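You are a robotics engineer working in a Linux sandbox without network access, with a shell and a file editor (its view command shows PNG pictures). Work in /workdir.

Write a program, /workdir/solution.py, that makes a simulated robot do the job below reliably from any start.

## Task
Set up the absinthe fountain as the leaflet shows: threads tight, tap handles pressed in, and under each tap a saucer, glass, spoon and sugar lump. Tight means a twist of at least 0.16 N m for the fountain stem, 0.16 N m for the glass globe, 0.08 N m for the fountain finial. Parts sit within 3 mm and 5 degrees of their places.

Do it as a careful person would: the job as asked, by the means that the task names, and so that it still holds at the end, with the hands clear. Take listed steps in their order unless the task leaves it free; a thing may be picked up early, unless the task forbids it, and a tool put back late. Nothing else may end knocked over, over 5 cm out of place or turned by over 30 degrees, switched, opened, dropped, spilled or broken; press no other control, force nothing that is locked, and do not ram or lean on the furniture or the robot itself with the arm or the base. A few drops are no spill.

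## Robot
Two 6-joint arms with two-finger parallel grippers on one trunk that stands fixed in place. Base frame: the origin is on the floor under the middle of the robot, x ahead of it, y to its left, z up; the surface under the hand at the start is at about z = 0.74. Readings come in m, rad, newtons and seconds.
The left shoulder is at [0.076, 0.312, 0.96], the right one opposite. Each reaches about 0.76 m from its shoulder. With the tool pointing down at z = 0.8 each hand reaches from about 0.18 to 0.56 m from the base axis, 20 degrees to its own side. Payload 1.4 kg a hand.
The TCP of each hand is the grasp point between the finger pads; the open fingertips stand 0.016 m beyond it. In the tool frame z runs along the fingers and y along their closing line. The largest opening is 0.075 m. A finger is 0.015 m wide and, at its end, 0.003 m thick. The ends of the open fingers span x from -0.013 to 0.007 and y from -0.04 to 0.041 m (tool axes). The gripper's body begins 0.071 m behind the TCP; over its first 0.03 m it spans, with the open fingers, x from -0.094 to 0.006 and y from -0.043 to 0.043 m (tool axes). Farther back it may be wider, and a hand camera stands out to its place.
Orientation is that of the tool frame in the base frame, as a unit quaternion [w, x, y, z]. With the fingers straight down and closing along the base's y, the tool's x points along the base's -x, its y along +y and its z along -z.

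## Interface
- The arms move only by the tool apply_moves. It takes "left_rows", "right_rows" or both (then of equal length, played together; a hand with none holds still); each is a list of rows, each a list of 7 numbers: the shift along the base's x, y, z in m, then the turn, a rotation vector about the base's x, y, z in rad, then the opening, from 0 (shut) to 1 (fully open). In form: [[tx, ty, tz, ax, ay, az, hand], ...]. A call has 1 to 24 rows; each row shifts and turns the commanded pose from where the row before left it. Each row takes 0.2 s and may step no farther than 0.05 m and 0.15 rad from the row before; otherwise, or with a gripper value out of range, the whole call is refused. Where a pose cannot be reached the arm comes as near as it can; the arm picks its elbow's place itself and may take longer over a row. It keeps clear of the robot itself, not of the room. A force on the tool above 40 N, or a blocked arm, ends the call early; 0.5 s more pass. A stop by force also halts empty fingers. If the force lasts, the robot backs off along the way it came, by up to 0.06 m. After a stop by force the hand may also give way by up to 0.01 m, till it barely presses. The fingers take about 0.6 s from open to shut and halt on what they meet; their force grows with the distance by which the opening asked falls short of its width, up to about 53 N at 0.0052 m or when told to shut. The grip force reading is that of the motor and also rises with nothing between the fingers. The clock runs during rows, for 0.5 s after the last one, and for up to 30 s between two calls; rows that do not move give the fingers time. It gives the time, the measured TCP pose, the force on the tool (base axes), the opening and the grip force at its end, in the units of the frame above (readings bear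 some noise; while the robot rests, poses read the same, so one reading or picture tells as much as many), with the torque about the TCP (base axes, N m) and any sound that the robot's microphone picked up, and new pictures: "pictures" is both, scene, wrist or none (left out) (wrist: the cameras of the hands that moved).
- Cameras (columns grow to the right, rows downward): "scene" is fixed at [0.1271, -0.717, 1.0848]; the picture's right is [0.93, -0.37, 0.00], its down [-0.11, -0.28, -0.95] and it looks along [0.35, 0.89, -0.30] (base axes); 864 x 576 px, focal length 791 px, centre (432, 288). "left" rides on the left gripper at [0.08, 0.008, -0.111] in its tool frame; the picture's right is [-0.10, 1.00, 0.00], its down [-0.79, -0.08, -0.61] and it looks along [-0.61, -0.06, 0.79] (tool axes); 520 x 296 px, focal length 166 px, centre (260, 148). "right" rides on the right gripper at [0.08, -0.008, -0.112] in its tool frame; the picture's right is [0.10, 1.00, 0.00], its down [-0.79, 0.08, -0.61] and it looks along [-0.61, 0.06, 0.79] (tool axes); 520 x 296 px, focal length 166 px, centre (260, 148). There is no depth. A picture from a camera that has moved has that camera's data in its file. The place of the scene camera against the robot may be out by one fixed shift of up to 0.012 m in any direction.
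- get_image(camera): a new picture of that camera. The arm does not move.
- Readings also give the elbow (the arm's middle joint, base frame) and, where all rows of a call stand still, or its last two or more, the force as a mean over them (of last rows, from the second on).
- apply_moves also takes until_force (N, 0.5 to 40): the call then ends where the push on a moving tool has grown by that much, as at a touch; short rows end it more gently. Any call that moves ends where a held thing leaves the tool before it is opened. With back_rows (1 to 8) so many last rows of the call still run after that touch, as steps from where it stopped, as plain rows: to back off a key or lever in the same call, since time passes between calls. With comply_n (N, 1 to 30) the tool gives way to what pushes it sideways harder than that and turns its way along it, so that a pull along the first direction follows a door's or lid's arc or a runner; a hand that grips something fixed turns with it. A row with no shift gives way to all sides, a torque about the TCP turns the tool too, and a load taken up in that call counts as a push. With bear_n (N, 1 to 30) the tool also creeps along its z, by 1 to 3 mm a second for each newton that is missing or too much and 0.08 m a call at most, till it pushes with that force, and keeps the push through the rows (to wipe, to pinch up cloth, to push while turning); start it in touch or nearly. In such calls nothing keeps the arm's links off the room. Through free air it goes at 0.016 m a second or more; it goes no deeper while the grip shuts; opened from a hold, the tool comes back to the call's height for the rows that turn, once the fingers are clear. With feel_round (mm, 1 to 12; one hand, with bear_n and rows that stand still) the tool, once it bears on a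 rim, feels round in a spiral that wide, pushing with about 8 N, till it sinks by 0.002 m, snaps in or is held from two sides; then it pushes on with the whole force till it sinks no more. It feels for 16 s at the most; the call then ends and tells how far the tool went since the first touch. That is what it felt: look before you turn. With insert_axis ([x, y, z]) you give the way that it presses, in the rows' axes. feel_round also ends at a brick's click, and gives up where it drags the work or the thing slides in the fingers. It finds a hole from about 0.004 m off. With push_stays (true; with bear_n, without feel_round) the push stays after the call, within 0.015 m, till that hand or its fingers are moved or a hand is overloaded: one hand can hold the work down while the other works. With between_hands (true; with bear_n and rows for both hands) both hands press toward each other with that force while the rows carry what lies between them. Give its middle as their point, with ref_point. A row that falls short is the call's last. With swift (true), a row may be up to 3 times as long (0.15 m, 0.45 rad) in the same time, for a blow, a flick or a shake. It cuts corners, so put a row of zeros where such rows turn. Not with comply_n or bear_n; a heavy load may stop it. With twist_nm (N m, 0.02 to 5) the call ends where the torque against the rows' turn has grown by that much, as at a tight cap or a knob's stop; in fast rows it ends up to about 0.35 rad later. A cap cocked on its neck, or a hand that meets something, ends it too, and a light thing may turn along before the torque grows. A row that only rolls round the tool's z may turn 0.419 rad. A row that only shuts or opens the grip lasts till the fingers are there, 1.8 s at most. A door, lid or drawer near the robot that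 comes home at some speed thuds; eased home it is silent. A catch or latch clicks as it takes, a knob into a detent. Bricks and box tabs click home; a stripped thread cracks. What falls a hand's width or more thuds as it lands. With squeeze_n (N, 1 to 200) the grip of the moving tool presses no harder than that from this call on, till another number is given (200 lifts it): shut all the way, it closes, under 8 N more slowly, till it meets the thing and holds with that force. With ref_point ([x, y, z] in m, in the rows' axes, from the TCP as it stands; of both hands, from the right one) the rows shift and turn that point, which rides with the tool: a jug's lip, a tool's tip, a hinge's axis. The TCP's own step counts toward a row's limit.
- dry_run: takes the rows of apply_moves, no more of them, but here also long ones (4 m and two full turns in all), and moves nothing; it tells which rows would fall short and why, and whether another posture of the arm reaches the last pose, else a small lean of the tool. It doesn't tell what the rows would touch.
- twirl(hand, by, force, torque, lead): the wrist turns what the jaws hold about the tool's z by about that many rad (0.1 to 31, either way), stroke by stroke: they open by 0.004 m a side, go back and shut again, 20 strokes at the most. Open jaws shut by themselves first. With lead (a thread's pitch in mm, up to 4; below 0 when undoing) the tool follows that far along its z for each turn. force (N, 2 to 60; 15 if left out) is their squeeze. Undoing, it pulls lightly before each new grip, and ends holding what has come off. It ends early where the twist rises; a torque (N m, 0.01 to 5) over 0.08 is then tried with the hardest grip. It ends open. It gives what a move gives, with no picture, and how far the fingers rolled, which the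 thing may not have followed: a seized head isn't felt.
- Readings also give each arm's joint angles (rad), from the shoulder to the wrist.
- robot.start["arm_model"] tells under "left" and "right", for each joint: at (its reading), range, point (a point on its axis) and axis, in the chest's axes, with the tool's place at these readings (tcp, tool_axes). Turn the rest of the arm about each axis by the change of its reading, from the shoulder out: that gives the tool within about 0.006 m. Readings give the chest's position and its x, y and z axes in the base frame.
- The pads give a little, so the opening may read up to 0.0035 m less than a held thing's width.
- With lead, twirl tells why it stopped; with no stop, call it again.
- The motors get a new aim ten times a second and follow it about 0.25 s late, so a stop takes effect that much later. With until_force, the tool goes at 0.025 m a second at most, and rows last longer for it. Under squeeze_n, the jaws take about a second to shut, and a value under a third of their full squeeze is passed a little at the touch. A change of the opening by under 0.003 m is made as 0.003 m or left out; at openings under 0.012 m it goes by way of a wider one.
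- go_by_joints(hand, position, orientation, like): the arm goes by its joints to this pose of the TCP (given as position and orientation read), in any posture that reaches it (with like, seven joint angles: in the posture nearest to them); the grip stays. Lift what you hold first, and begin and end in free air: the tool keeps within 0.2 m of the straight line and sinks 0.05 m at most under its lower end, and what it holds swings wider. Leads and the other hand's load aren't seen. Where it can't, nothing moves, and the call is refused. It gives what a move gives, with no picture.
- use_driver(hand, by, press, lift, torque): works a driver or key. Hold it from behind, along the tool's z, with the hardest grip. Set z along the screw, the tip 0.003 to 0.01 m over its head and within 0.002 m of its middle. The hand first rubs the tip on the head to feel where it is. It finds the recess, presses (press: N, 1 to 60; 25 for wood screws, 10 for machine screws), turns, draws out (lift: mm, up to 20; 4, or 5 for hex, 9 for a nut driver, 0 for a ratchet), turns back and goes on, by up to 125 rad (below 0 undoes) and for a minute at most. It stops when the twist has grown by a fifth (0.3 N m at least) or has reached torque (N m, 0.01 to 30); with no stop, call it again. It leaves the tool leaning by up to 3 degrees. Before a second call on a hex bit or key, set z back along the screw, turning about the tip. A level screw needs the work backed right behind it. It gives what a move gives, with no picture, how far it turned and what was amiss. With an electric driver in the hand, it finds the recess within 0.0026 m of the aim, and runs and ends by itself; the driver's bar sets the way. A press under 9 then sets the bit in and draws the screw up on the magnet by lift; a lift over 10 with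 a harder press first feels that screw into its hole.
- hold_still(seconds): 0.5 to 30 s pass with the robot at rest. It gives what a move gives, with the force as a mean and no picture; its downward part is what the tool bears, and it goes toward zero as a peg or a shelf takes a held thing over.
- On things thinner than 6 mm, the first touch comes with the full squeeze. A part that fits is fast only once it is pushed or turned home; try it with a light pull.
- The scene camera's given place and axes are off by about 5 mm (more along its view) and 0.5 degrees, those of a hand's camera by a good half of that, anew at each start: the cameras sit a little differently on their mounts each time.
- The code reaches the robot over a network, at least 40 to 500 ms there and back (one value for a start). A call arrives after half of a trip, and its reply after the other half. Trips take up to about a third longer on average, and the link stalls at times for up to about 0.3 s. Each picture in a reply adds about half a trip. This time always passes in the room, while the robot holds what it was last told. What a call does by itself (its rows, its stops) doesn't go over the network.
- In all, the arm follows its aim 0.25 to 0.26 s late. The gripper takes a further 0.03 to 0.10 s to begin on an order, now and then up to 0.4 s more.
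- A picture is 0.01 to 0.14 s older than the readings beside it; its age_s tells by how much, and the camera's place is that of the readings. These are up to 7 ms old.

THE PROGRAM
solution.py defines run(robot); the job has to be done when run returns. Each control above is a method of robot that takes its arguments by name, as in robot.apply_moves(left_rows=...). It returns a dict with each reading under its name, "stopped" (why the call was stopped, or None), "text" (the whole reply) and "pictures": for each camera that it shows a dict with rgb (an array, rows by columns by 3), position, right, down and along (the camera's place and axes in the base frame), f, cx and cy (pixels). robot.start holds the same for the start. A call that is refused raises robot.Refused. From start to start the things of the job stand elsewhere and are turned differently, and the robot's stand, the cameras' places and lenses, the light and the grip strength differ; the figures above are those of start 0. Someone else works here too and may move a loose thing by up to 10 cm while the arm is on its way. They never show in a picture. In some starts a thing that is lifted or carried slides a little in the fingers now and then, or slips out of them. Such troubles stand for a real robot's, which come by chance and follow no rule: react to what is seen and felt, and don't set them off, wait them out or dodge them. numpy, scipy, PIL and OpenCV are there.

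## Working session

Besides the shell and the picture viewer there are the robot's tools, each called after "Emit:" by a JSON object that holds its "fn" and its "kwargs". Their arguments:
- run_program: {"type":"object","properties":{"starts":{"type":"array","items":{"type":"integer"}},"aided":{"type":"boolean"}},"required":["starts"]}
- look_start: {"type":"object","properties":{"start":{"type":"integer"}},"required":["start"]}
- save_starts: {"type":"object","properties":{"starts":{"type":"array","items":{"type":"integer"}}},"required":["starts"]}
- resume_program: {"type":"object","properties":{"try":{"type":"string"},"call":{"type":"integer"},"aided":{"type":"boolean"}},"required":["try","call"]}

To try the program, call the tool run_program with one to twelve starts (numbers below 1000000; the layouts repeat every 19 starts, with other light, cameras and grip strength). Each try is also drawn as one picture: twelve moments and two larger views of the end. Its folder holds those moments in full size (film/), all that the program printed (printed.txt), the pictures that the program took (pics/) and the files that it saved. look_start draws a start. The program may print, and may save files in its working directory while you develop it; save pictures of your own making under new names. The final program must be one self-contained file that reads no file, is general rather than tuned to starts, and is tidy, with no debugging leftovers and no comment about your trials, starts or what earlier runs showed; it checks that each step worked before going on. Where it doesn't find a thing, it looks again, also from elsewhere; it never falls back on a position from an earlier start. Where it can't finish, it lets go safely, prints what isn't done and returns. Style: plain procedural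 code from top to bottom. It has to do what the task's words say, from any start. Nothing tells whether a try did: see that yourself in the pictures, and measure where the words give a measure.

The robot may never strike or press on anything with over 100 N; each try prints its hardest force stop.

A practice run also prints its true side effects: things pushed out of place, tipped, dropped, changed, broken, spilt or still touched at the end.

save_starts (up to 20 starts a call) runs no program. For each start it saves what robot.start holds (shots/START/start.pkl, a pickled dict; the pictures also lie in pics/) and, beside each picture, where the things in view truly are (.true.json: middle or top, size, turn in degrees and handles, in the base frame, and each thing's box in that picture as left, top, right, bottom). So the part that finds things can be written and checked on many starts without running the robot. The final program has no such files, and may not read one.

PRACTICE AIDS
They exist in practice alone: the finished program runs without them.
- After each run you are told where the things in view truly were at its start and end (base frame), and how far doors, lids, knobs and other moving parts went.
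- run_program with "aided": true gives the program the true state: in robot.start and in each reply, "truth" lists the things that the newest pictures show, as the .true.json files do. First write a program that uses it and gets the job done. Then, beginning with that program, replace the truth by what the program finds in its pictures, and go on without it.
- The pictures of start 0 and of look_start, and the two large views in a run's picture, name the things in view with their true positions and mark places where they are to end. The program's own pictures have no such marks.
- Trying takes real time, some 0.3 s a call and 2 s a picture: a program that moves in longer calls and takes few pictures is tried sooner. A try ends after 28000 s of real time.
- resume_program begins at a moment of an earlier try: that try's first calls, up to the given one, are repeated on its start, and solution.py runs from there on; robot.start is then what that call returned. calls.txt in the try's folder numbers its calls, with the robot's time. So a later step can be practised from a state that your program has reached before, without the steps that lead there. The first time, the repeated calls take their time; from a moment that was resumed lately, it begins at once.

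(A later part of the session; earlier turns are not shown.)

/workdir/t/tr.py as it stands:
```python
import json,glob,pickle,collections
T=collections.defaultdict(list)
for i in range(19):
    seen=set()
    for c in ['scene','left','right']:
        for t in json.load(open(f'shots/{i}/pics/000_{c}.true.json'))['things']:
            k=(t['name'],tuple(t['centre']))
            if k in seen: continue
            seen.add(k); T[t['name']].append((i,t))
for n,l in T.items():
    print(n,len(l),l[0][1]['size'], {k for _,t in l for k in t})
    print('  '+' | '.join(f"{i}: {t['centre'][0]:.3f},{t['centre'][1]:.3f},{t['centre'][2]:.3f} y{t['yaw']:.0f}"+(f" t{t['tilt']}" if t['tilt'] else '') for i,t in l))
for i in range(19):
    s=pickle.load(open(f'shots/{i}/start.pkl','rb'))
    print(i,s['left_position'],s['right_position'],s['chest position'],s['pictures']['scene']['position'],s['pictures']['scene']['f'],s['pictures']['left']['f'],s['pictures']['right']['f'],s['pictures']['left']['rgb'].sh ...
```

View /workdir/runs/002_start6/pics/000_scene.png

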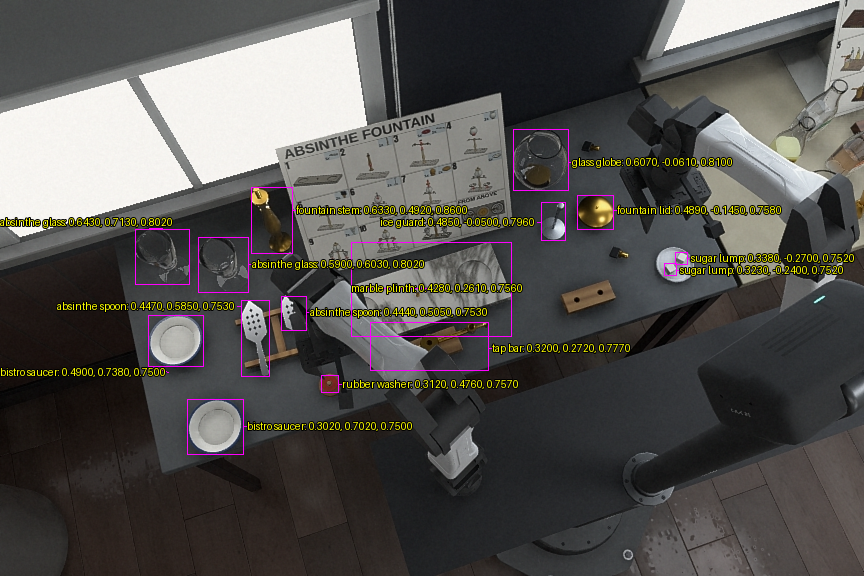

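View /workdir/t/a.png

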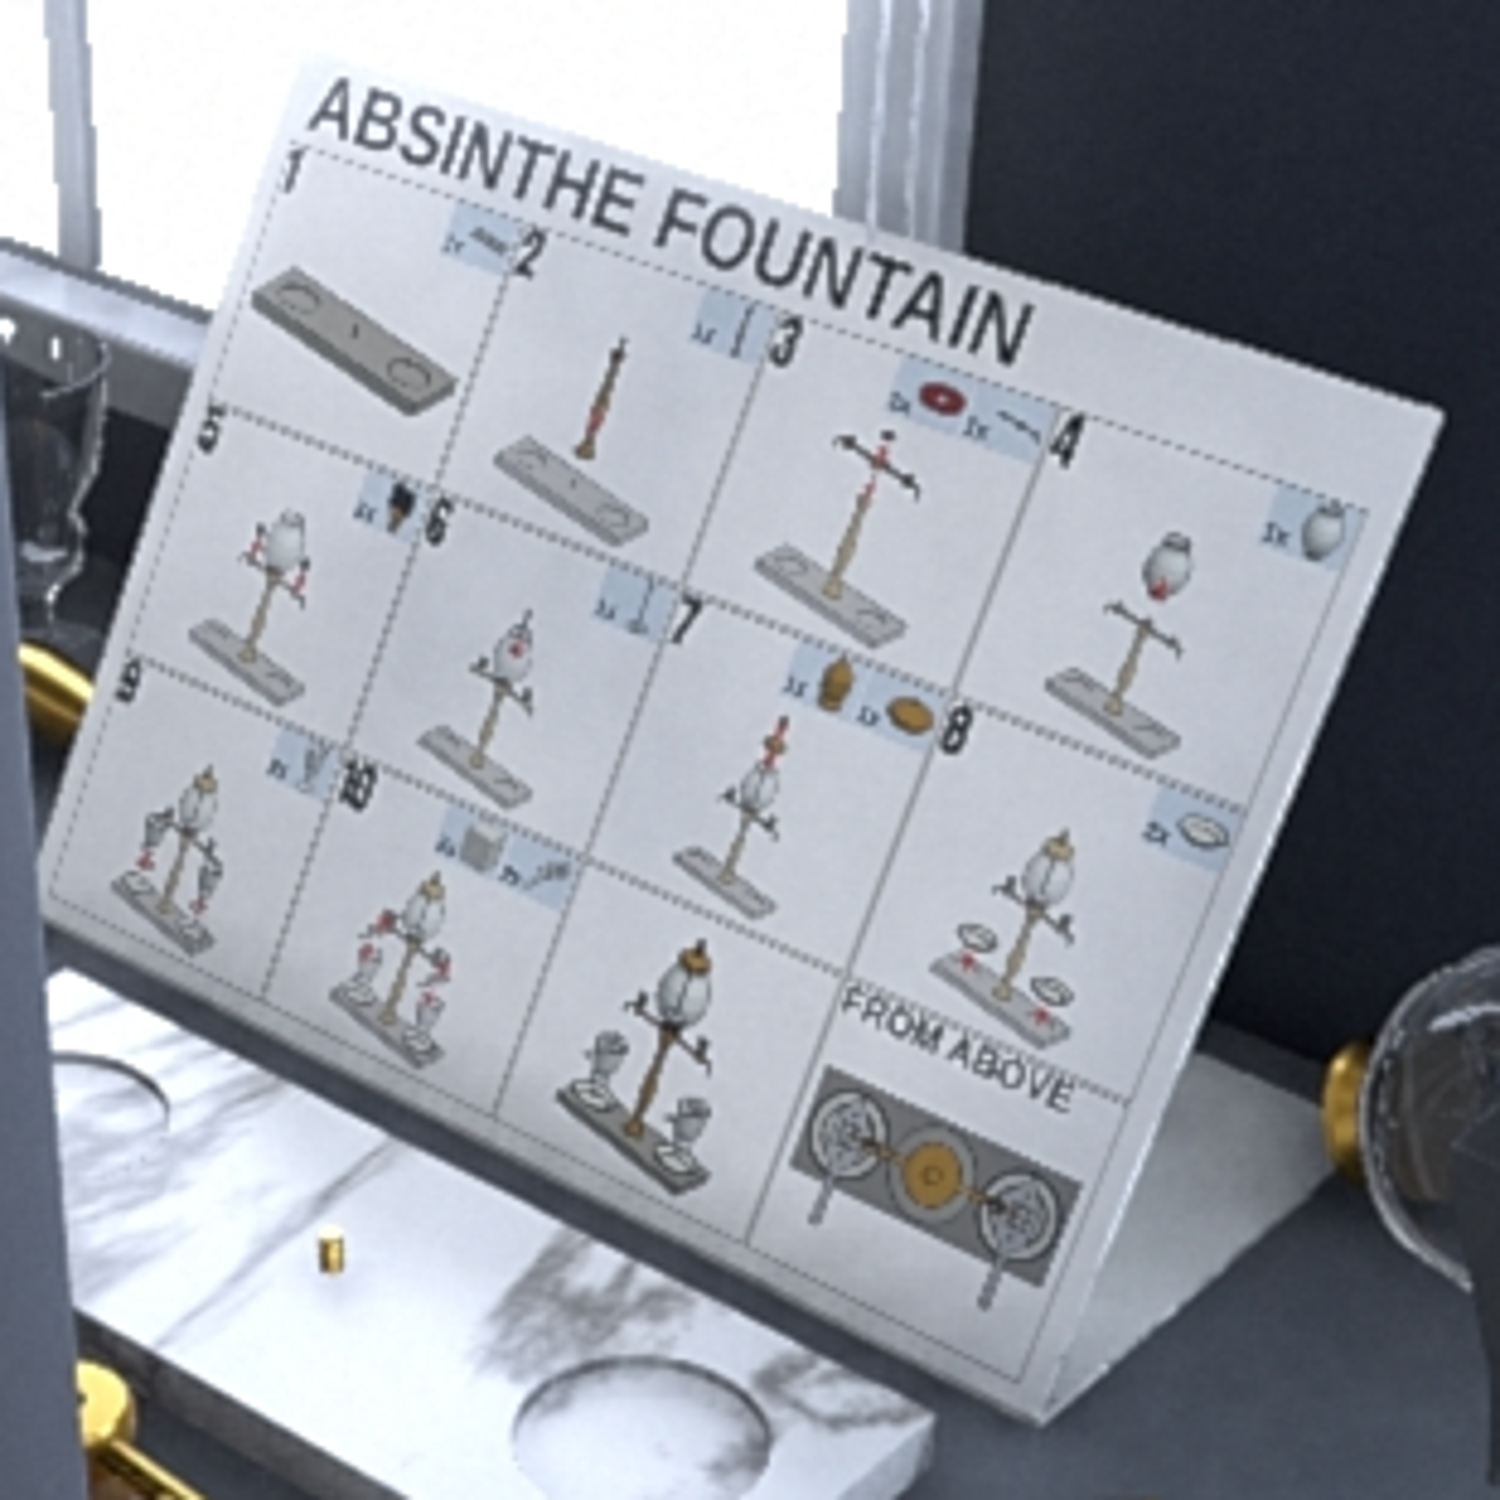

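```bash
cd /workdir
cat > t/k0.py <<'E'
import pickle,numpy as np
from scipy.spatial.transform import Rotation as Ro
np.set_printoptions(precision=5,suppress=True)
for i in [0,3,7,11]:
  s=pickle.load(open(f'shots/{i}/start.pkl','rb'))
  for h in ['left','right']:
    m=s['arm_model'][h]
    idx=[0,1,3,4,5,6]
    at=np.array(m['at'])[idx];P=np.array(m['point'])[idx];A=np.array(m['axis'])[idx]
    q=np.array([0,0,np.pi/2,0,np.pi/2,0])
    T=np.eye(4);out=[]
    for j in range(6):
        out.append(np.r_[T[:3,:3]@P[j]+T[:3,3],T[:3,:3]@A[j]])
        R=Ro.from_rotvec(A[j]/np.linalg.norm(A[j])*(q[j]-at[j])).as_matrix()
        S=np.eye(4);S[:3,:3]=R;S[:3,3]=P[j]-R@P[j];T=T@S
    print(i,h,T[:3,:3]@m['tcp']+T[:3,3],(T[:3,:3]@np.array(m['tool_axes']).T).T.ravel())
    if i==0: print(np.array(out))
E
python3 t/k0.py
```

```text
0 left [0.56527 0.30007 0.28008] [ 0.00018  0.00001 -1.      -0.00015  0.99998  0.00002  0.99998  0.00015
  0.00011]
[[ 0.06     0.3     -0.0409   0.       0.      -1.     ]
 [ 0.07995  0.29996  0.      -0.00012  1.00004  0.     ]
 [ 0.08002  0.29994  0.26404 -0.00012  1.00004  0.     ]
 [ 0.32497  0.30002  0.32405 -0.00012  1.00004  0.     ]
 [ 0.39896  0.30004  0.3636  -0.00017 -0.00008  1.00001]
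 [ 0.43428  0.30005  0.32412 -0.99998 -0.00015 -0.00011]]
0 right [ 0.56533 -0.30001  0.28004] [ 0.00007 -0.00005 -1.00001 -0.00015  1.      -0.00005  1.00001  0.00014
  0.00007]
[[ 0.06    -0.3     -0.0409   0.       0.       1.     ]
 [ 0.07997 -0.3     -0.      -0.00008  1.00006  0.     ]
 [ 0.08001 -0.29994  0.26397 -0.00008  1.00006  0.     ]
 [ 0.32499 -0.3      0.32402 -0.00008  1.00006  0.     ]
 [ 0.39901 -0.3      0.36349  0.00004 -0.00005 -0.99999]
 [ 0.43429 -0.29994  0.32404  1.00001  0.00014  0.00007]]
3 left [0.5654  0.30005 0.27995] [-0.00014  0.00006 -1.      -0.00004  0.99995 -0.00002  0.99995  0.00003
 -0.00013]
3 right [ 0.56529 -0.29999  0.27991] [ 0.00009  0.0001  -1.       0.00002  1.       0.0001   1.00001 -0.00002
  0.00009]
7 left [0.56532 0.30001 0.28009] [ 0.00005  0.00009 -1.       0.00007  1.00004  0.00002  1.00003 -0.00007
  0.00008]
7 right [ 0.56532 -0.3      0.28003] [ 0.00006 -0.00002 -1.       0.00003  1.00001 -0.00003  1.00001 -0.00004
  0.00006]
11 left [0.56526 0.29998 0.28004] [ 0.00017  0.00005 -1.      -0.00007  1.00001  0.00005  1.       0.00007
  0.00018]
11 right [ 0.56538 -0.3      0.28   ] [-0.00005  0.00007 -1.00001 -0.00004  1.       0.00006  1.00001  0.00005
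 -0.00005]
```

```bash
mkdir -p /workdir/src; cd /workdir; cat > src/kin.py <<'E'
import numpy as np
from scipy.spatial.transform import Rotation

HANDS = ("left", "right")
SIDE = {"left": 1.0, "right": -1.0}
JOINTS = [0, 1, 3, 4, 5, 6]
Q_LOW = np.array([-2.583, -1.535, 0.035, -1.535, 0.035, -2.059])
Q_HIGH = np.array([3.019, 2.059, 3.054, 1.535, 3.106, 2.059])
SHOULDER_Z = 0.96
UPPER, FORE_X, FORE_Z, WRIST, PALM, CRANK = 0.264, 0.245, 0.06, 0.074, 0.1663, 0.044
EX, EY, EZ = np.eye(3)


def unit(v):
    v = np.asarray(v, float)
    return v / np.maximum(np.linalg.norm(v, axis=-1, keepdims=True), 1e-12)


def rot(v):
    return Rotation.from_rotvec(v).as_matrix()


def rotvec(R):
    return Rotation.from_matrix(R).as_rotvec()


def pose(R=np.eye(3), p=(0, 0, 0)):
    R, p = np.asarray(R, float), np.asarray(p, float)
    T = np.zeros(np.broadcast_shapes(R.shape[:-2], p.shape[:-1]) + (4, 4))
    T[..., :3, :3], T[..., :3, 3], T[..., 3, 3] = R, p, 1
    return T


def inv(T):
    Rt = np.swapaxes(T[..., :3, :3], -1, -2)
    return pose(Rt, -(Rt @ T[..., :3, 3:])[..., 0])


def carry(T, pts):
    return np.asarray(pts) @ np.swapaxes(T[..., :3, :3], -1, -2) + T[..., None, :3, 3] if np.ndim(pts) > 1 else (T[..., :3, :3] @ pts) + T[..., :3, 3]


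def axis_turn(k, a):
    c, s = np.cos(a), np.sin(a)
    R = np.zeros(np.shape(a) + (3, 3))
    i, j = (k + 1) % 3, (k + 2) % 3
    R[..., k, k], R[..., i, i], R[..., j, j], R[..., i, j], R[..., j, i] = 1, c, c, -s, s
    return R


def links(hand, q):
    """Frames of the turret, upper arm, forearm, wrist, wrist yaw and tool for joint angles q."""
    q, s = np.asarray(q, float), SIDE[hand]
    A = pose(axis_turn(2, -s * q[..., 0]), (0.06, 0.3 * s, SHOULDER_Z))
    B = A @ pose(axis_turn(1, q[..., 1]), (0.02, 0, 0))
    C = B @ pose(axis_turn(1, q[..., 2] - np.pi / 2), (0, 0, UPPER))
    D = C @ pose(axis_turn(1, q[..., 3]), (FORE_X, 0, FORE_Z))
    E = D @ pose(axis_turn(2, s * (q[..., 4] - np.pi / 2)), (WRIST, 0, 0))
    F = E @ pose(axis_turn(0, -s * q[..., 5])) @ pose([[0, 0, 1], [0, 1, 0], [-1, 0, 0]], (PALM, 0, -CRANK))
    return A, B, C, D, E, F


def fk(hand, q):
    return links(hand, q)[5]


def ik(hand, T):
    """Joint angles for tool poses, and by how much (rad) they stay inside the limits."""
    s = SIDE[hand]
    x, z = T[..., :3, 0], T[..., :3, 2]
    w = T[..., :3, 3] - PALM * z - CRANK * x - (0.06, 0.3 * s, SHOULDER_Z)
    yaw = np.arctan2(w[..., 1], w[..., 0])
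    c, n = np.cos(yaw), np.sin(yaw)
    zr, zl = c * z[..., 0] + n * z[..., 1], c * z[..., 1] - n * z[..., 0]
    swing, pitch = np.arcsin(np.clip(zl, -1, 1)), np.arctan2(-z[..., 2], zr)
    pitch = np.where(pitch < -2.0, pitch + 2 * np.pi, pitch)
    r = np.hypot(w[..., 0], w[..., 1]) - 0.02 - WRIST * np.cos(pitch)
    h = w[..., 2] + WRIST * np.sin(pitch)
    fore = np.hypot(FORE_X, FORE_Z)
    bend = (r * r + h * h - UPPER ** 2 - fore ** 2) / (2 * UPPER * fore)
    elbow = np.arccos(np.clip(bend, -1, 1))
    q2 = np.arctan2(r, h) - np.arctan2(fore * np.sin(elbow), UPPER + fore * np.cos(elbow))
    q3 = elbow + np.arctan2(FORE_Z, FORE_X)
    E = axis_turn(2, yaw) @ axis_turn(1, pitch) @ axis_turn(2, swing)
    local = (np.swapaxes(E, -1, -2) @ x[..., None])[..., 0]
    roll = np.arctan2(local[..., 1], -local[..., 2])
    q = np.stack([-s * yaw, q2, q3, pitch - q2 - q3 + np.pi / 2, np.pi / 2 + s * swing, -s * roll], -1)
    room = np.minimum(q - Q_LOW, Q_HIGH - q).min(-1)
    return q, np.minimum(room, np.where(bend < 1, elbow, (1 - bend) * 10))


def tool_frame(z, y):
    z = unit(z)
    x = unit(np.cross(y, z))
    return np.stack([x, np.cross(z, x), np.broadcast_to(z, x.shape)], -1)


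def aim(azimuth, pitch, roll=0.0):
    """Tool orientation pointing along an azimuth, pitched below the level; roll 0 has the camera underneath."""
    return axis_turn(2, azimuth) @ axis_turn(1, np.asarray(pitch) + np.pi / 2) @ axis_turn(2, roll)
E
cat > t/k1.py <<'E'
import sys; sys.path.insert(0,'/workdir/src')
from kin import *
import pickle
np.set_printoptions(precision=4,suppress=True,linewidth=200)
for i in [0,3,11]:
  s=pickle.load(open(f'shots/{i}/start.pkl','rb'))
  for h in HANDS:
    q=np.array(s[h+'_joint angles'])[JOINTS];T=fk(h,q);o=s[h+'_orientation']
    Rr=Rotation.from_quat(o,scalar_first=True).as_matrix()
    print(h,T[:3,3]-s[h+'_position'],rotvec(Rr.T@T[:3,:3]),np.abs(ik(h,T)[0]-q).max())
    p=s['pictures'][h]; C=pose(np.array([p['right'],p['down'],p['along']]).T,p['position'])
    print((inv(pose(Rr,s[h+'_position']))@C)[:3].T.ravel())
q=np.random.uniform(Q_LOW,Q_HIGH,(1000,6))*0.5+np.array([0,0,.8,0,.8,0])
for h in HANDS: print(np.mean(np.abs(ik(h,fk(h,q))[0]-q).max(1)<1e-6))
# pitch ranges
print('r\\z',*[f'{z:9.2f}' for z in [.75,.8,.85,.9,1.0,1.05,1.1,1.15,1.2,1.25]])
P=np.radians(np.arange(-30,150,1.))
for r in np.arange(.2,.8,.04):
    o=[]
    for z in [.75,.8,.85,.9,1.0,1.05,1.1,1.15,1.2,1.25]:
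        _,m=ik('left',pose(aim(0.,P),(0.06+r,.3,z)))
        k=np.degrees(P[m>0.02]); o.append(f'{k.min():4.0f}..{k.max():3.0f}' if len(k) else '    -    ')
    print(f'{r:.2f}',*o)
E
python3 t/k1.py
```

```text
left [ 0.0002  0.0002 -0.    ] [-0.0007 -0.0003 -0.    ] 2.220446049250313e-16
[-0.0977  0.9952 -0.0011 -0.7867 -0.0778 -0.6123 -0.6095 -0.059   0.7907  0.0809  0.0081 -0.1109]
right [0.0003 0.0006 0.    ] [-0.0016 -0.0012 -0.002 ] 4.440892098500626e-16
[ 0.0982  0.9951 -0.0006 -0.7867  0.0772 -0.6124 -0.6094  0.0606  0.7906  0.08   -0.0071 -0.1126]
left [ 0.     -0.      0.0003] [-0.0017 -0.0003  0.001 ] 6.661338147750939e-16
[-0.0983  0.9952 -0.0013 -0.7873 -0.0786 -0.6115 -0.6086 -0.0592  0.7912  0.0801  0.0069 -0.1113]
right [ 0.0002 -0.     -0.    ] [ 0.0004 -0.0006 -0.    ] 8.881784197001252e-16
[ 0.0971  0.9952 -0.0004 -0.7867  0.0764 -0.6126 -0.6096  0.0599  0.7904  0.0805 -0.0075 -0.1128]
left [-0.0001  0.0001 -0.0001] [-0.0005 -0.0004 -0.001 ] 4.440892098500626e-16
[-0.0972  0.9953 -0.0016 -0.7866 -0.0778 -0.6127 -0.6097 -0.0583  0.7904  0.0808  0.007  -0.1114]
right [-0.0001  0.0002  0.    ] [-0.0015  0.0009  0.001 ] 8.881784197001252e-16
[ 0.0955  0.9954 -0.0013 -0.7873  0.0748 -0.6121 -0.6091  0.0595  0.7908  0.0806 -0.0076 -0.1126]
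0.945
0.945
r\z      0.75      0.80      0.85      0.90      1.00      1.05      1.10      1.15      1.20      1.25
0.20   58..149   53..148   43..140   28..129   14.. 99    6.. 83   -3.. 69  -15.. 57  -30.. 47  -30.. 37
0.24   48..143   45..139   38..132   27..123    1.. 97   -9.. 84  -22.. 72  -30.. 60  -30.. 49  -30.. 39
0.28   36..135   36..131   31..125   23..116    1.. 95  -10.. 83  -22.. 72  -30.. 61  -30.. 51  -30.. 40
0.32   31..127   25..123   20..118   15..110   -3.. 92  -15.. 82  -28.. 71  -30.. 61  -30.. 51  -30.. 40
0.36   27..119   21..116   14..111    7..104  -10.. 88  -18.. 79  -26.. 69  -30.. 59  -30.. 49  -30.. 39
0.40   23..111   18..108   12..104    5.. 98  -10.. 84  -18.. 75  -25.. 66  -30.. 57  -30.. 47  -30.. 36
0.44   19..102   14..100    9.. 96    3.. 92  -11.. 78  -18.. 70  -25.. 62  -30.. 53  -30.. 43  -30.. 32
0.48   14.. 92   10.. 91    5.. 88    0.. 84  -12.. 72  -19.. 65  -26.. 56  -30.. 47  -30.. 37  -30.. 27
0.52   10.. 83    6.. 81    2.. 79   -3.. 75  -15.. 64  -21.. 57  -27.. 49  -30.. 41  -30.. 32  -30.. 22
0.56    4.. 73    1.. 72   -3.. 70   -7.. 66  -17.. 56  -23.. 49  -29.. 42  -30.. 34  -30.. 26  -30.. 17
0.60   -2.. 64   -4.. 63   -7.. 60  -11.. 57  -21.. 48  -27.. 42  -30.. 35  -30.. 27  -30.. 19  -30.. 10
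0.64   -9.. 54  -11.. 53  -13.. 51  -17.. 48  -26.. 39  -30.. 34  -30.. 27  -30.. 20  -30.. 12  -30..  3
0.68  -27.. 43  -21.. 43  -22.. 41  -24.. 38  -30.. 30  -30.. 25  -30.. 18  -30.. 11  -30..  3  -30.. -7
0.72  -17.. 29  -25.. 30  -30.. 30  -30.. 27  -30.. 20  -30.. 14  -30..  8  -30..  0  -30..-10  -30..-26
0.76     -       -6..  9  -17.. 13  -24.. 12  -30..  5  -30.. -1  -30..-10     -         -         -    
0.80     -         -         -         -         -         -         -         -         -         -    
```

```bash
cd /workdir; cat > t/ex1.py <<'E'
import os,time,pickle
LOG=[]
def tp(r,h): return pose(Rotation.from_quat(r[h+'_orientation'],scalar_first=True).as_matrix(),r[h+'_position'])
def run(robot):
    np.set_printoptions(precision=4,suppress=True,linewidth=200)
    print(os.getcwd(),[k for k in dir(robot) if not k.startswith('_')])
    cmd={h:tp(robot.start,h) for h in HANDS}
    LOG.append(robot.start)
    def go(h,T,pic='wrist',g=1.0):
        q0,_=ik(h,cmd[h]);q1,m=ik(h,T)
        if m<0: print('unreachable',h,T[:3,3],m);return
        n=1
        while True:
            Ts=fk(h,q0+np.linspace(0,1,n+1)[:,None]*(q1-q0))
            d=np.diff(Ts[:,:3,3],axis=0);a=rotvec(Ts[1:,:3,:3]@np.swapaxes(Ts[:-1,:3,:3],1,2))
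            if np.linalg.norm(d,axis=1).max()<.04 and np.linalg.norm(a,axis=1).max()<.14: break
            n+=1
        rows=np.c_[d,a,np.full(n,g)].tolist()+[[0]*6+[g]]*2
        for i in range(0,len(rows),24):
            t=time.time()
            r=robot.apply_moves(**{h+'_rows':rows[i:i+24]},pictures=pic if i+24>=len(rows) else 'none')
            r['real']=time.time()-t
        cmd[h]=T;r['cmd']=dict(cmd);r['hand']=h;LOG.append(r)
        M=tp(r,h)
        print(len(LOG)-1,h,n,'real %.1f'%r['real'],r['clock'],(M[:3,3]-T[:3,3])*1000,np.degrees(rotvec(M[:3,:3]@T[:3,:3].T)),r[h+'_force'],r['stopped'])
        return r
    D=np.radians
    def P(h,x,y,z,pitch,daz=0,roll=0):
        az=np.arctan2(y-.3*SIDE[h],x-.06)+D(daz)
        return pose(aim(az,D(pitch),D(roll)),(x,y,z))
    L='left';R='right'
    r=go(L,P(L,.36,.3,.95,90));print(r['text']);print(r.keys())
    for a in [(.36,.24,.86,90),(.37,.24,.82,90),(.37,.2,.82,60),(.36,.42,.8,90),(.40,.25,.92,110),(.5,.3,.95,70),(.55,.3,.95,60),(.52,.25,1.02,70),(.45,.45,.9,90),(.5,.5,.85,80),(.53,.56,.86,70),(.55,.6,.84,50),(.42,.68,.9,80),(.4,.7,.82,80),(.4,.7,.9,80,0,60),(.35,.5,.95,90,0,-60),(.35,.3,.95,90,0,90),(.35,.3,.95,90,30,0),(.35,.3,.95,50,30,0),(.35,.3,.95,50,-30,0),(.3,.5,1.0,90)]:
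        go(L,P(L,*a))
    for a in [(.35,-.15,.95,90),(.35,-.2,.82,90),(.35,0,.85,90),(.32,.05,.79,90),(.36,.02,.79,70),(.43,-.04,.8,70),(.42,-.05,.92,70),(.55,.07,.88,55,-20),(.45,-.2,.92,80),(.4,-.3,.8,90),(.45,-.33,.78,70),(.52,-.27,.84,60),(.52,-.24,.92,70),(.3,-.3,.95,90)]:
        go(R,P(R,*a))
    r=go(R,P(R,.3,-.3,.96,90),g=0.,pic='both')
    r=go(R,P(R,.3,-.3,.96,90),g=0.3)
    t=time.time();r=robot.hold_still(seconds=20);print('hold',time.time()-t)
    t=time.time();r=robot.get_image(camera='scene');print('img',time.time()-t,r.keys())
    t=time.time();r=robot.get_image(camera='left');print('img',time.time()-t)
    print(robot.dry_run(right_rows=[[.6,0,0,0,0,0,1]]))
    pickle.dump(LOG,open('log.pkl','wb'))
E
cat src/kin.py t/ex1.py > solution.py
```

```text
(no output)
```

Emit:
{"fn": "run_program", "kwargs": {"starts": [0], "aided": true}}

```text
start 0: the program ran to its end; ended at 94 s after 38 calls; force stops 0; side effects: none; picture: runs/003_start0/film.png
truly, at the start (base frame, m): marble plinth middle [0.481, 0.239, 0.756], turned -88.0 degrees; tap bar middle [0.37, 0.23, 0.777], turned -90.0 degrees; rubber washer middle [0.358, 0.446, 0.757], turned -112.0 degrees; ice guard middle [0.486, -0.133, 0.796], turned -138.0 degrees; fountain lid middle [0.501, -0.024, 0.758], turned -90.0 degrees; bistro saucer middle [0.39, 0.774, 0.75], turned 50.0 degrees; absinthe glass middle [0.652, 0.642, 0.802], turned 125.0 degrees; absinthe spoon middle [0.481, 0.603, 0.753], turned -168.0 degrees; sugar lump middle [0.381, -0.181, 0.752], turned -136.0 degrees; bistro saucer middle [0.534, 0.718, 0.75], turned -86.0 degrees; absinthe glass middle [0.668, 0.755, 0.802], turned 88.0 degrees; absinthe spoon middle [0.498, 0.525,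 0.753], turned -168.0 degrees; sugar lump middle [0.363, -0.21, 0.752], turned -106.0 degrees; fountain stem middle [0.629, 0.508, 0.759], turned 24.0 degrees; glass globe middle [0.631, -0.15, 0.797], turned 84.0 degrees; fountain finial middle [0.313, 0.112, 0.751], turned 42.0 degrees
truly, at the end (base frame, m): marble plinth middle [0.481, 0.239, 0.756], turned -88.0 degrees; tap bar middle [0.37, 0.23, 0.777], turned -90.0 degrees; rubber washer middle [0.358, 0.446, 0.757], turned -112.0 degrees; ice guard middle [0.486, -0.133, 0.796], turned -138.0 degrees; fountain lid middle [0.501, -0.024, 0.758], turned -90.0 degrees; bistro saucer middle [0.39, 0.774, 0.75], turned 50.0 degrees; absinthe glass middle [0.652, 0.642, 0.802], turned 125.0 degrees; absinthe spoon middle [0.481, 0.603, 0.753], turned -168.0 degrees; sugar lump middle [0.381, -0.181, 0.752], turned -136.0 degrees; bistro saucer middle [0.534, 0.718, 0.75], turned -86.0 degrees; absinthe glass middle [0.668, 0.755, 0.802], turned 88.0 degrees; absinthe spoon middle [0.498, 0.525, 0.753], turned -168.0 degrees; sugar lump middle [0.363, -0.21, 0.752], turned -106.0 degrees; fountain stem middle [0.629, 0.508, 0.759], turned 24.0 degrees; glass globe middle [0.631, -0.15, 0.797], turned 84.0 degrees; fountain finial middle [0.313, 0.112, 0.751], turned 42.0 degrees
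, 'right hand would fall short': 'row 1 (row 1: joint 4 at its end (1 is at the shoulder); short by 0.43 m and 0.0 rad; no clear posture reaches the last pose from here)', 'truth': [{'name': 'marble plinth', 'centre': [0.481, 0.239, 0.756], 'size': [0.35, 0.125, 0.033], 'yaw': -88.0, 'tilt': 0, 'foot_top_z': [0.74, 0.773]}, {'name': 'tap bar', 'centre': [0.37, 0.23, 0.777], 'size': [0.242, 0.036, 0.034], 'yaw': -90.0, 'tilt': 0, 'foot_top_z': [0.76, 0.794]}, {'name': 'rubber washer', 'centre': [0.358, 0.446, 0.757], 'size': [0.032, 0.032, 0.003], 'yaw': -112.0, 'tilt': 0, 'foot_top_z': [0.756, 0.759]}, {'name': 'ice guard', 'centre': [0.486, -0.133, 0.796], 'size': [0.05, 0.05, 0.113], 'yaw': -138.0, 'tilt': 0, 'foot_top_z': [0.74, 0.853]}, {'name': 'fountain lid', 'centre': [0.501, -0.024, 0.758], 'size': [0.073, 0.073, 0.037], 'yaw': -90.0, 'tilt': 0, 'foot_top_z': [0.74, 0.777]}, {'name': 'bistro saucer', 'centre': [0.39, 0.774, 0.75], 'size': [0.104, 0.101, 0.02], 'yaw': 50.0, 'tilt': 0, 'foot_top_z': [0.74, 0.76]}, {'name': 'absinthe glass', 'centre': [0.652, 0.642, 0.802], 'size': [0.07, 0.068, 0.125], 'yaw': 125.0, 'tilt': 0, 'foot_top_z': [0.74, 0.865]}, {'name': 'absinthe spoon', 'centre': [0.481, 0.603, 0.753], 'size': [0.16, 0.042, 0.002], 'yaw': -168.0, 'tilt': 0, 'foot_top_z': [0.752, 0.754]}, {'name': 'sugar lump', 'centre': [0.381, -0.181, 0.752], 'size': [0.016, 0.016, 0.016], 'yaw': -136.0, 'tilt': 0, 'foot_top_z': [0.744, 0.76]}, {'name': 'bistro saucer', 'centre': [0.534, 0.718, 0.75], 'size': [0.104, 0.101, 0.02], 'yaw': -86.0, 'tilt': 0, 'foot_top_z': [0.74, 0.76]}, {'name': 'absinthe glass', 'centre': [0.668, 0.755, 0.802], 'size': [0.07, 0.068, 0.125], 'yaw': 88.0, 'tilt': 0, 'foot_top_z': [0.74, 0.865]}, {'name': 'absinthe spoon', 'centre': [0.498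, 0.525, 0.753], 'size': [0.16, 0.042, 0.002], 'yaw': -168.0, 'tilt': 0, 'foot_top_z': [0.752, 0.754]}, {'name': 'sugar lump', 'centre': [0.363, -0.21, 0.752], 'size': [0.016, 0.016, 0.016], 'yaw': -106.0, 'tilt': 0, 'foot_top_z': [0.744, 0.76]}, {'name': 'fountain stem', 'centre': [0.629, 0.508, 0.759], 'size': [0.046, 0.046, 0.24], 'yaw': 24.0, 'tilt': 92, 'foot_top_z': [0.731, 0.786]}, {'name': 'glass globe', 'centre': [0.631, -0.15, 0.797], 'size': [0.112, 0.109, 0.14], 'yaw': 84.0, 'tilt': 66, 'foot_top_z': [0.718, 0.875]}, {'name': 'fountain finial', 'centre': [0.313, 0.112, 0.751], 'size': [0.022, 0.022, 0.033], 'yaw': 42.0, 'tilt': 90, 'foot_top_z': [0.74, 0.762]}], 'pictures': {}}
```

```bash
cd /workdir; ls runs/003_start0 runs/003_start0/pics | head -20; cut -c1-420 runs/003_start0/printed.txt | head -70; head -5 runs/003_start0/calls.txt | cut -c1-200
```

```text
runs/003_start0:
calls.txt
film
film.png
log.pkl
pics
printed.txt
solution.py

runs/003_start0/pics:
000_left.json
000_left.png
000_right.json
000_right.png
000_scene.json
000_scene.png
001_left.json
001_left.png
002_left.json
002_left.png
/workdir/runs/003_start0 ['Refused', 'start']
1 left 6 real 1.1 2.2 [-1.3 -1.2  0. ] [ 0.      0.     -0.2292] [-1.5, -0.1, -1.3] None
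clock: 2.2
left_position: [0.3587, 0.2988, 0.95]
left_orientation: [0.0, 0.002, 1.0, 0.0]
left_force: [-1.5, -0.1, -1.3]
left_mean force: [-2.3, -0.16, -0.69]
left_moment: [0.0, -0.01, -0.01]
left_finger_gap: 0.075
left_grip_force: 0.1
left_joint angles: [0.003, 0.276, 0.0, 1.63, 1.236, 1.571, 0.0]
left_elbow: [0.1519, 0.3, 1.2142]
right_position: [0.3037, -0.1378, 0.9596]
right_orientation: [-0.003, 0.001, 1.0, 0.0]
right_force: [0.6, -0.6, -0.3]
right_mean force: [0.19, 0.0, 0.09]
right_moment: [0.02, -0.03, -0.01]
right_finger_gap: 0.075
right_grip_force: 0.0
right_joint angles: [0.513, 0.229, 0.0, 1.651, 1.265, 1.567, 0.513]
right_elbow: [0.1301, -0.261, 1.2171]
left joints allow a turn about the tool's z of: [2.094, -2.094]
chest position: [0.0002, -0.0003, 0.96]
chest axes: [[1.0, 0.0, 0.0], [0.0, 1.0, 0.0], [0.0, 0.0, 1.0]]
dict_keys(['stopped', 'text', 'clock', 'left_position', 'left_orientation', 'left_force', 'left_mean force', 'left_moment', 'left_finger_gap', 'left_grip_force', 'left_joint angles', 'left_elbow', 'right_position', 'right_orientation', 'right_force', 'right_mean force', 'right_moment', 'right_finger_gap', 'right_grip_force', 'right_joint angles', 'right_elbow', "left joints allow a turn about the tool's z of", 'chest
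2 left 3 real 1.0 3.9 [1.3 0.7 0.5] [-0.2733 -0.4337  0.1739] [0.8, -0.7, 1.2] None
3 left 2 real 0.8 5.5 [-0.1 -0.7  0. ] [-0.261  -0.3204 -0.182 ] [-0.3, 0.4, 0.4] None
4 left 4 real 1.2 7.3 [ 1.4  0.9 -0.7] [-0.1706 -0.1274  0.2089] [1.7, -0.3, 0.5] None
5 left 7 real 1.1 9.8 [-0.9 -0.1 -0.7] [ 0.1992 -0.4283  0.0995] [-0.9, -0.5, -1.5] None
unreachable left [0.4  0.25 0.92] -0.1163524659903199
6 left 7 real 1.3 12.4 [-0.3  1.  -2.8] [-0.1327  0.5481  0.0929] [0.1, -0.5, -0.5] None
7 left 2 real 1.0 13.8 [-0.8  0.9  2.3] [-0.1106 -0.6006 -0.0296] [0.8, -0.1, 0.0] None
8 left 3 real 1.0 15.6 [-2.1  1.8  0.2] [0.0211 0.0361 0.1503] [-5.9, 0.8, -2.4] None
9 left 7 real 1.4 18.1 [-1.   2.8  1.6] [ 0.1755 -0.3172 -0.0587] [-0.2, -0.7, 0.3] None
10 left 3 real 1.1 19.8 [-0.8  1.7  2. ] [ 0.1373 -0.2955 -0.1096] [-1.3, -1.5, -0.2] None
11 left 2 real 0.9 21.3 [-0.6  0.2  1.7] [ 0.0531  0.1554 -0.1234] [-0.3, -0.9, -0.5] None
12 left 3 real 0.9 23.0 [ 1.  -1.6 -4.2] [-0.0872  0.1313 -0.1241] [1.1, 0.6, -0.2] None
unreachable left [0.42 0.68 0.9 ] -1.6923036416762738
unreachable left [0.4  0.7  0.82] -0.07478725924337404
unreachable left [0.4 0.7 0.9] -0.19539173480731975
13 left 10 real 1.6 26.1 [ 2.  -0.3 -0.7] [-0.1619 -0.0065 -0.1341] [0.7, 1.6, 0.8] None
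14 left 24 real 1.3 32.6 [ 0.   0.2 -0.2] [-0.081   0.2431  0.4862] [0.5, 0.1, 0.8] None
15 left 15 real 1.8 36.7 [-0.5 -0.2  0.9] [ 0.0297 -0.1107 -0.2036] [-0.2, -0.8, 0.1] None
16 left 6 real 1.0 39.0 [ 0.8 -0.1  0.1] [-0.0593  0.1496  0.209 ] [0.6, -0.5, 0.3] None
17 left 8 real 1.4 41.8 [ 0.1  0.4 -0.6] [ 0.0596 -0.114  -0.0748] [-0.3, -0.5, -0.3] None
18 left 11 real 1.4 45.1 [ 0.2 -2.   0.2] [ 0.195  -0.5386 -0.1819] [0.1, -0.9, 0.0] None
19 right 4 real 1.2 47.0 [-0.5  1.3  0.1] [ 0.1114  0.0271 -0.2782] [-0.1, 0.6, -0.1] None
20 right 4 real 1.2 48.9 [2.3 1.2 1.8] [ 0.1699 -0.3201  0.0874] [0.3, 0.5, -0.3] None
21 right 6 real 1.4 51.2 [ 0.2  0.3 -1.7] [ 0.195  -0.1662  0.1854] [-3.8, -3.5, -0.8] None
22 right 3 real 0.8 52.9 [0.8 1.2 0.6] [ 0.2562  0.0006 -0.1603] [-0.7, -1.2, 0.6] None
23 right 3 real 0.9 54.6 [-0.7  1.6 -1.5] [ 0.1949  0.1336 -0.0278] [0.0, 0.1, 0.7] None
24 right 3 real 0.7 56.3 [-2.8 -0.7  0.6] [-0.1857  0.0089  0.0929] [-0.7, -0.4, 0.0] None
25 right 4 real 0.7 58.2 [-0.6 -0.1 -3.3] [-0.1157  0.0522 -0.0535] [0.3, -0.3, -0.6] None
unreachable right [0.55 0.07 0.88] -0.18260590567587887
26 right 4 real 1.1 60.1 [ 1.  -2.1  1.9] [-0.0694 -0.3035  0.0274] [0.0, 0.8, -0.5] None
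27 right 5 real 1.3 62.2 [ 2.4 -1.4  2. ] [-0.1146 -0.3438 -0.    ] [-0.4, 0.0, 0.9] None
28 right 3 real 1.1 63.9 [-1.3  0.3  0.2] [-0.0619  0.3052  0.1975] [0.7, -0.5, 0.8] None
29 right 3 real 1.1 65.7 [-2.2  0.5 -3.8] [-0.0774  0.4228  0.0499] [-0.5, -0.5, -1.2] None
30 right 3 real 1.0 67.3 [ 0.  -1.2 -2.5] [ 0.2377 -0.0604 -0.1732] [-1.3, -0.2, -0.1] None
31 right 6 real 0.8 69.7 [ 2.5 -2.3 -0.9] [-0.1146 -0.2292 -0.1146] [0.7, 1.0, -0.2] None
32 right 1 real 1.2 71.0 [ 0.5 -2.  -0.8] [ 0.      0.     -0.1146] [2.2, 0.2, 1.2] None
33 right 1 real 0.7 72.6 [ 0.5 -2.  -0.9] [ 0.      0.     -0.1146] [-0.8, 0.4, 0.4] None
hold 5.941755533218384
img 0.8378129005432129 dict_keys(['stopped', 'text', 'taken', 'truth', 'pictures'])
img 0.5386829376220703
{'stopped': None, 'text': 'right hand would fall short: row 1 (row 1: joint 4 at its end (1 is at the shoulder); short by 0.43 m and 0.0 rad; no clear posture reaches the last pose from here)', 'right hand would fall short': 'row 1 (row 1: joint 4 at its end (1 is at the shoulder); short by 0.43 m and 0.0 rad; no clear posture reaches the last pose from here)', 'truth': [{'name': 'marble plinth', 'centre': [0.481, 0.
1 2.2 s apply_moves
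2 3.9 s apply_moves
3 5.5 s apply_moves
4 7.3 s apply_moves
5 9.8 s apply_moves
```

```bash
cd /workdir; cat > t/mont.py <<'E'
import sys,pickle,cv2,numpy as np
def mont(ims,cols,scale=1,out='/workdir/t/a.png',labels=None):
    ims=[cv2.resize(np.ascontiguousarray(i),None,fx=scale,fy=scale,interpolation=cv2.INTER_CUBIC) if scale!=1 else np.ascontiguousarray(i) for i in ims]
    h=max(i.shape[0] for i in ims);w=max(i.shape[1] for i in ims);rows=-(-len(ims)//cols)
    W=np.zeros((rows*h,cols*w,3),np.uint8)
    for k,i in enumerate(ims):
        i=i.copy()
        if labels is not None: cv2.putText(i,str(labels[k]),(3,14),0,.5,(255,255,0),1)
        W[k//cols*h:k//cols*h+i.shape[0],k%cols*w:k%cols*w+i.shape[1]]=i
    cv2.imwrite(out,W[...,::-1])
E
python3 -c "
import sys;sys.path.insert(0,'t')
from mont import *
L=pickle.load(open('runs/003_start0/log.pkl','rb'))
k=[2,3,4,5,6,7,8,10,11,12,14,16]
mont([L[i]['pictures']['left']['rgb'] for i in k],3,1.2,labels=k)
k=[20,21,22,23,24,25,26,28,29,30,32,33]
mont([L[i]['pictures']['right']['rgb'] for i in k],3,1.2,'t/b.png',labels=k)
"
```

```text
(no output)
```

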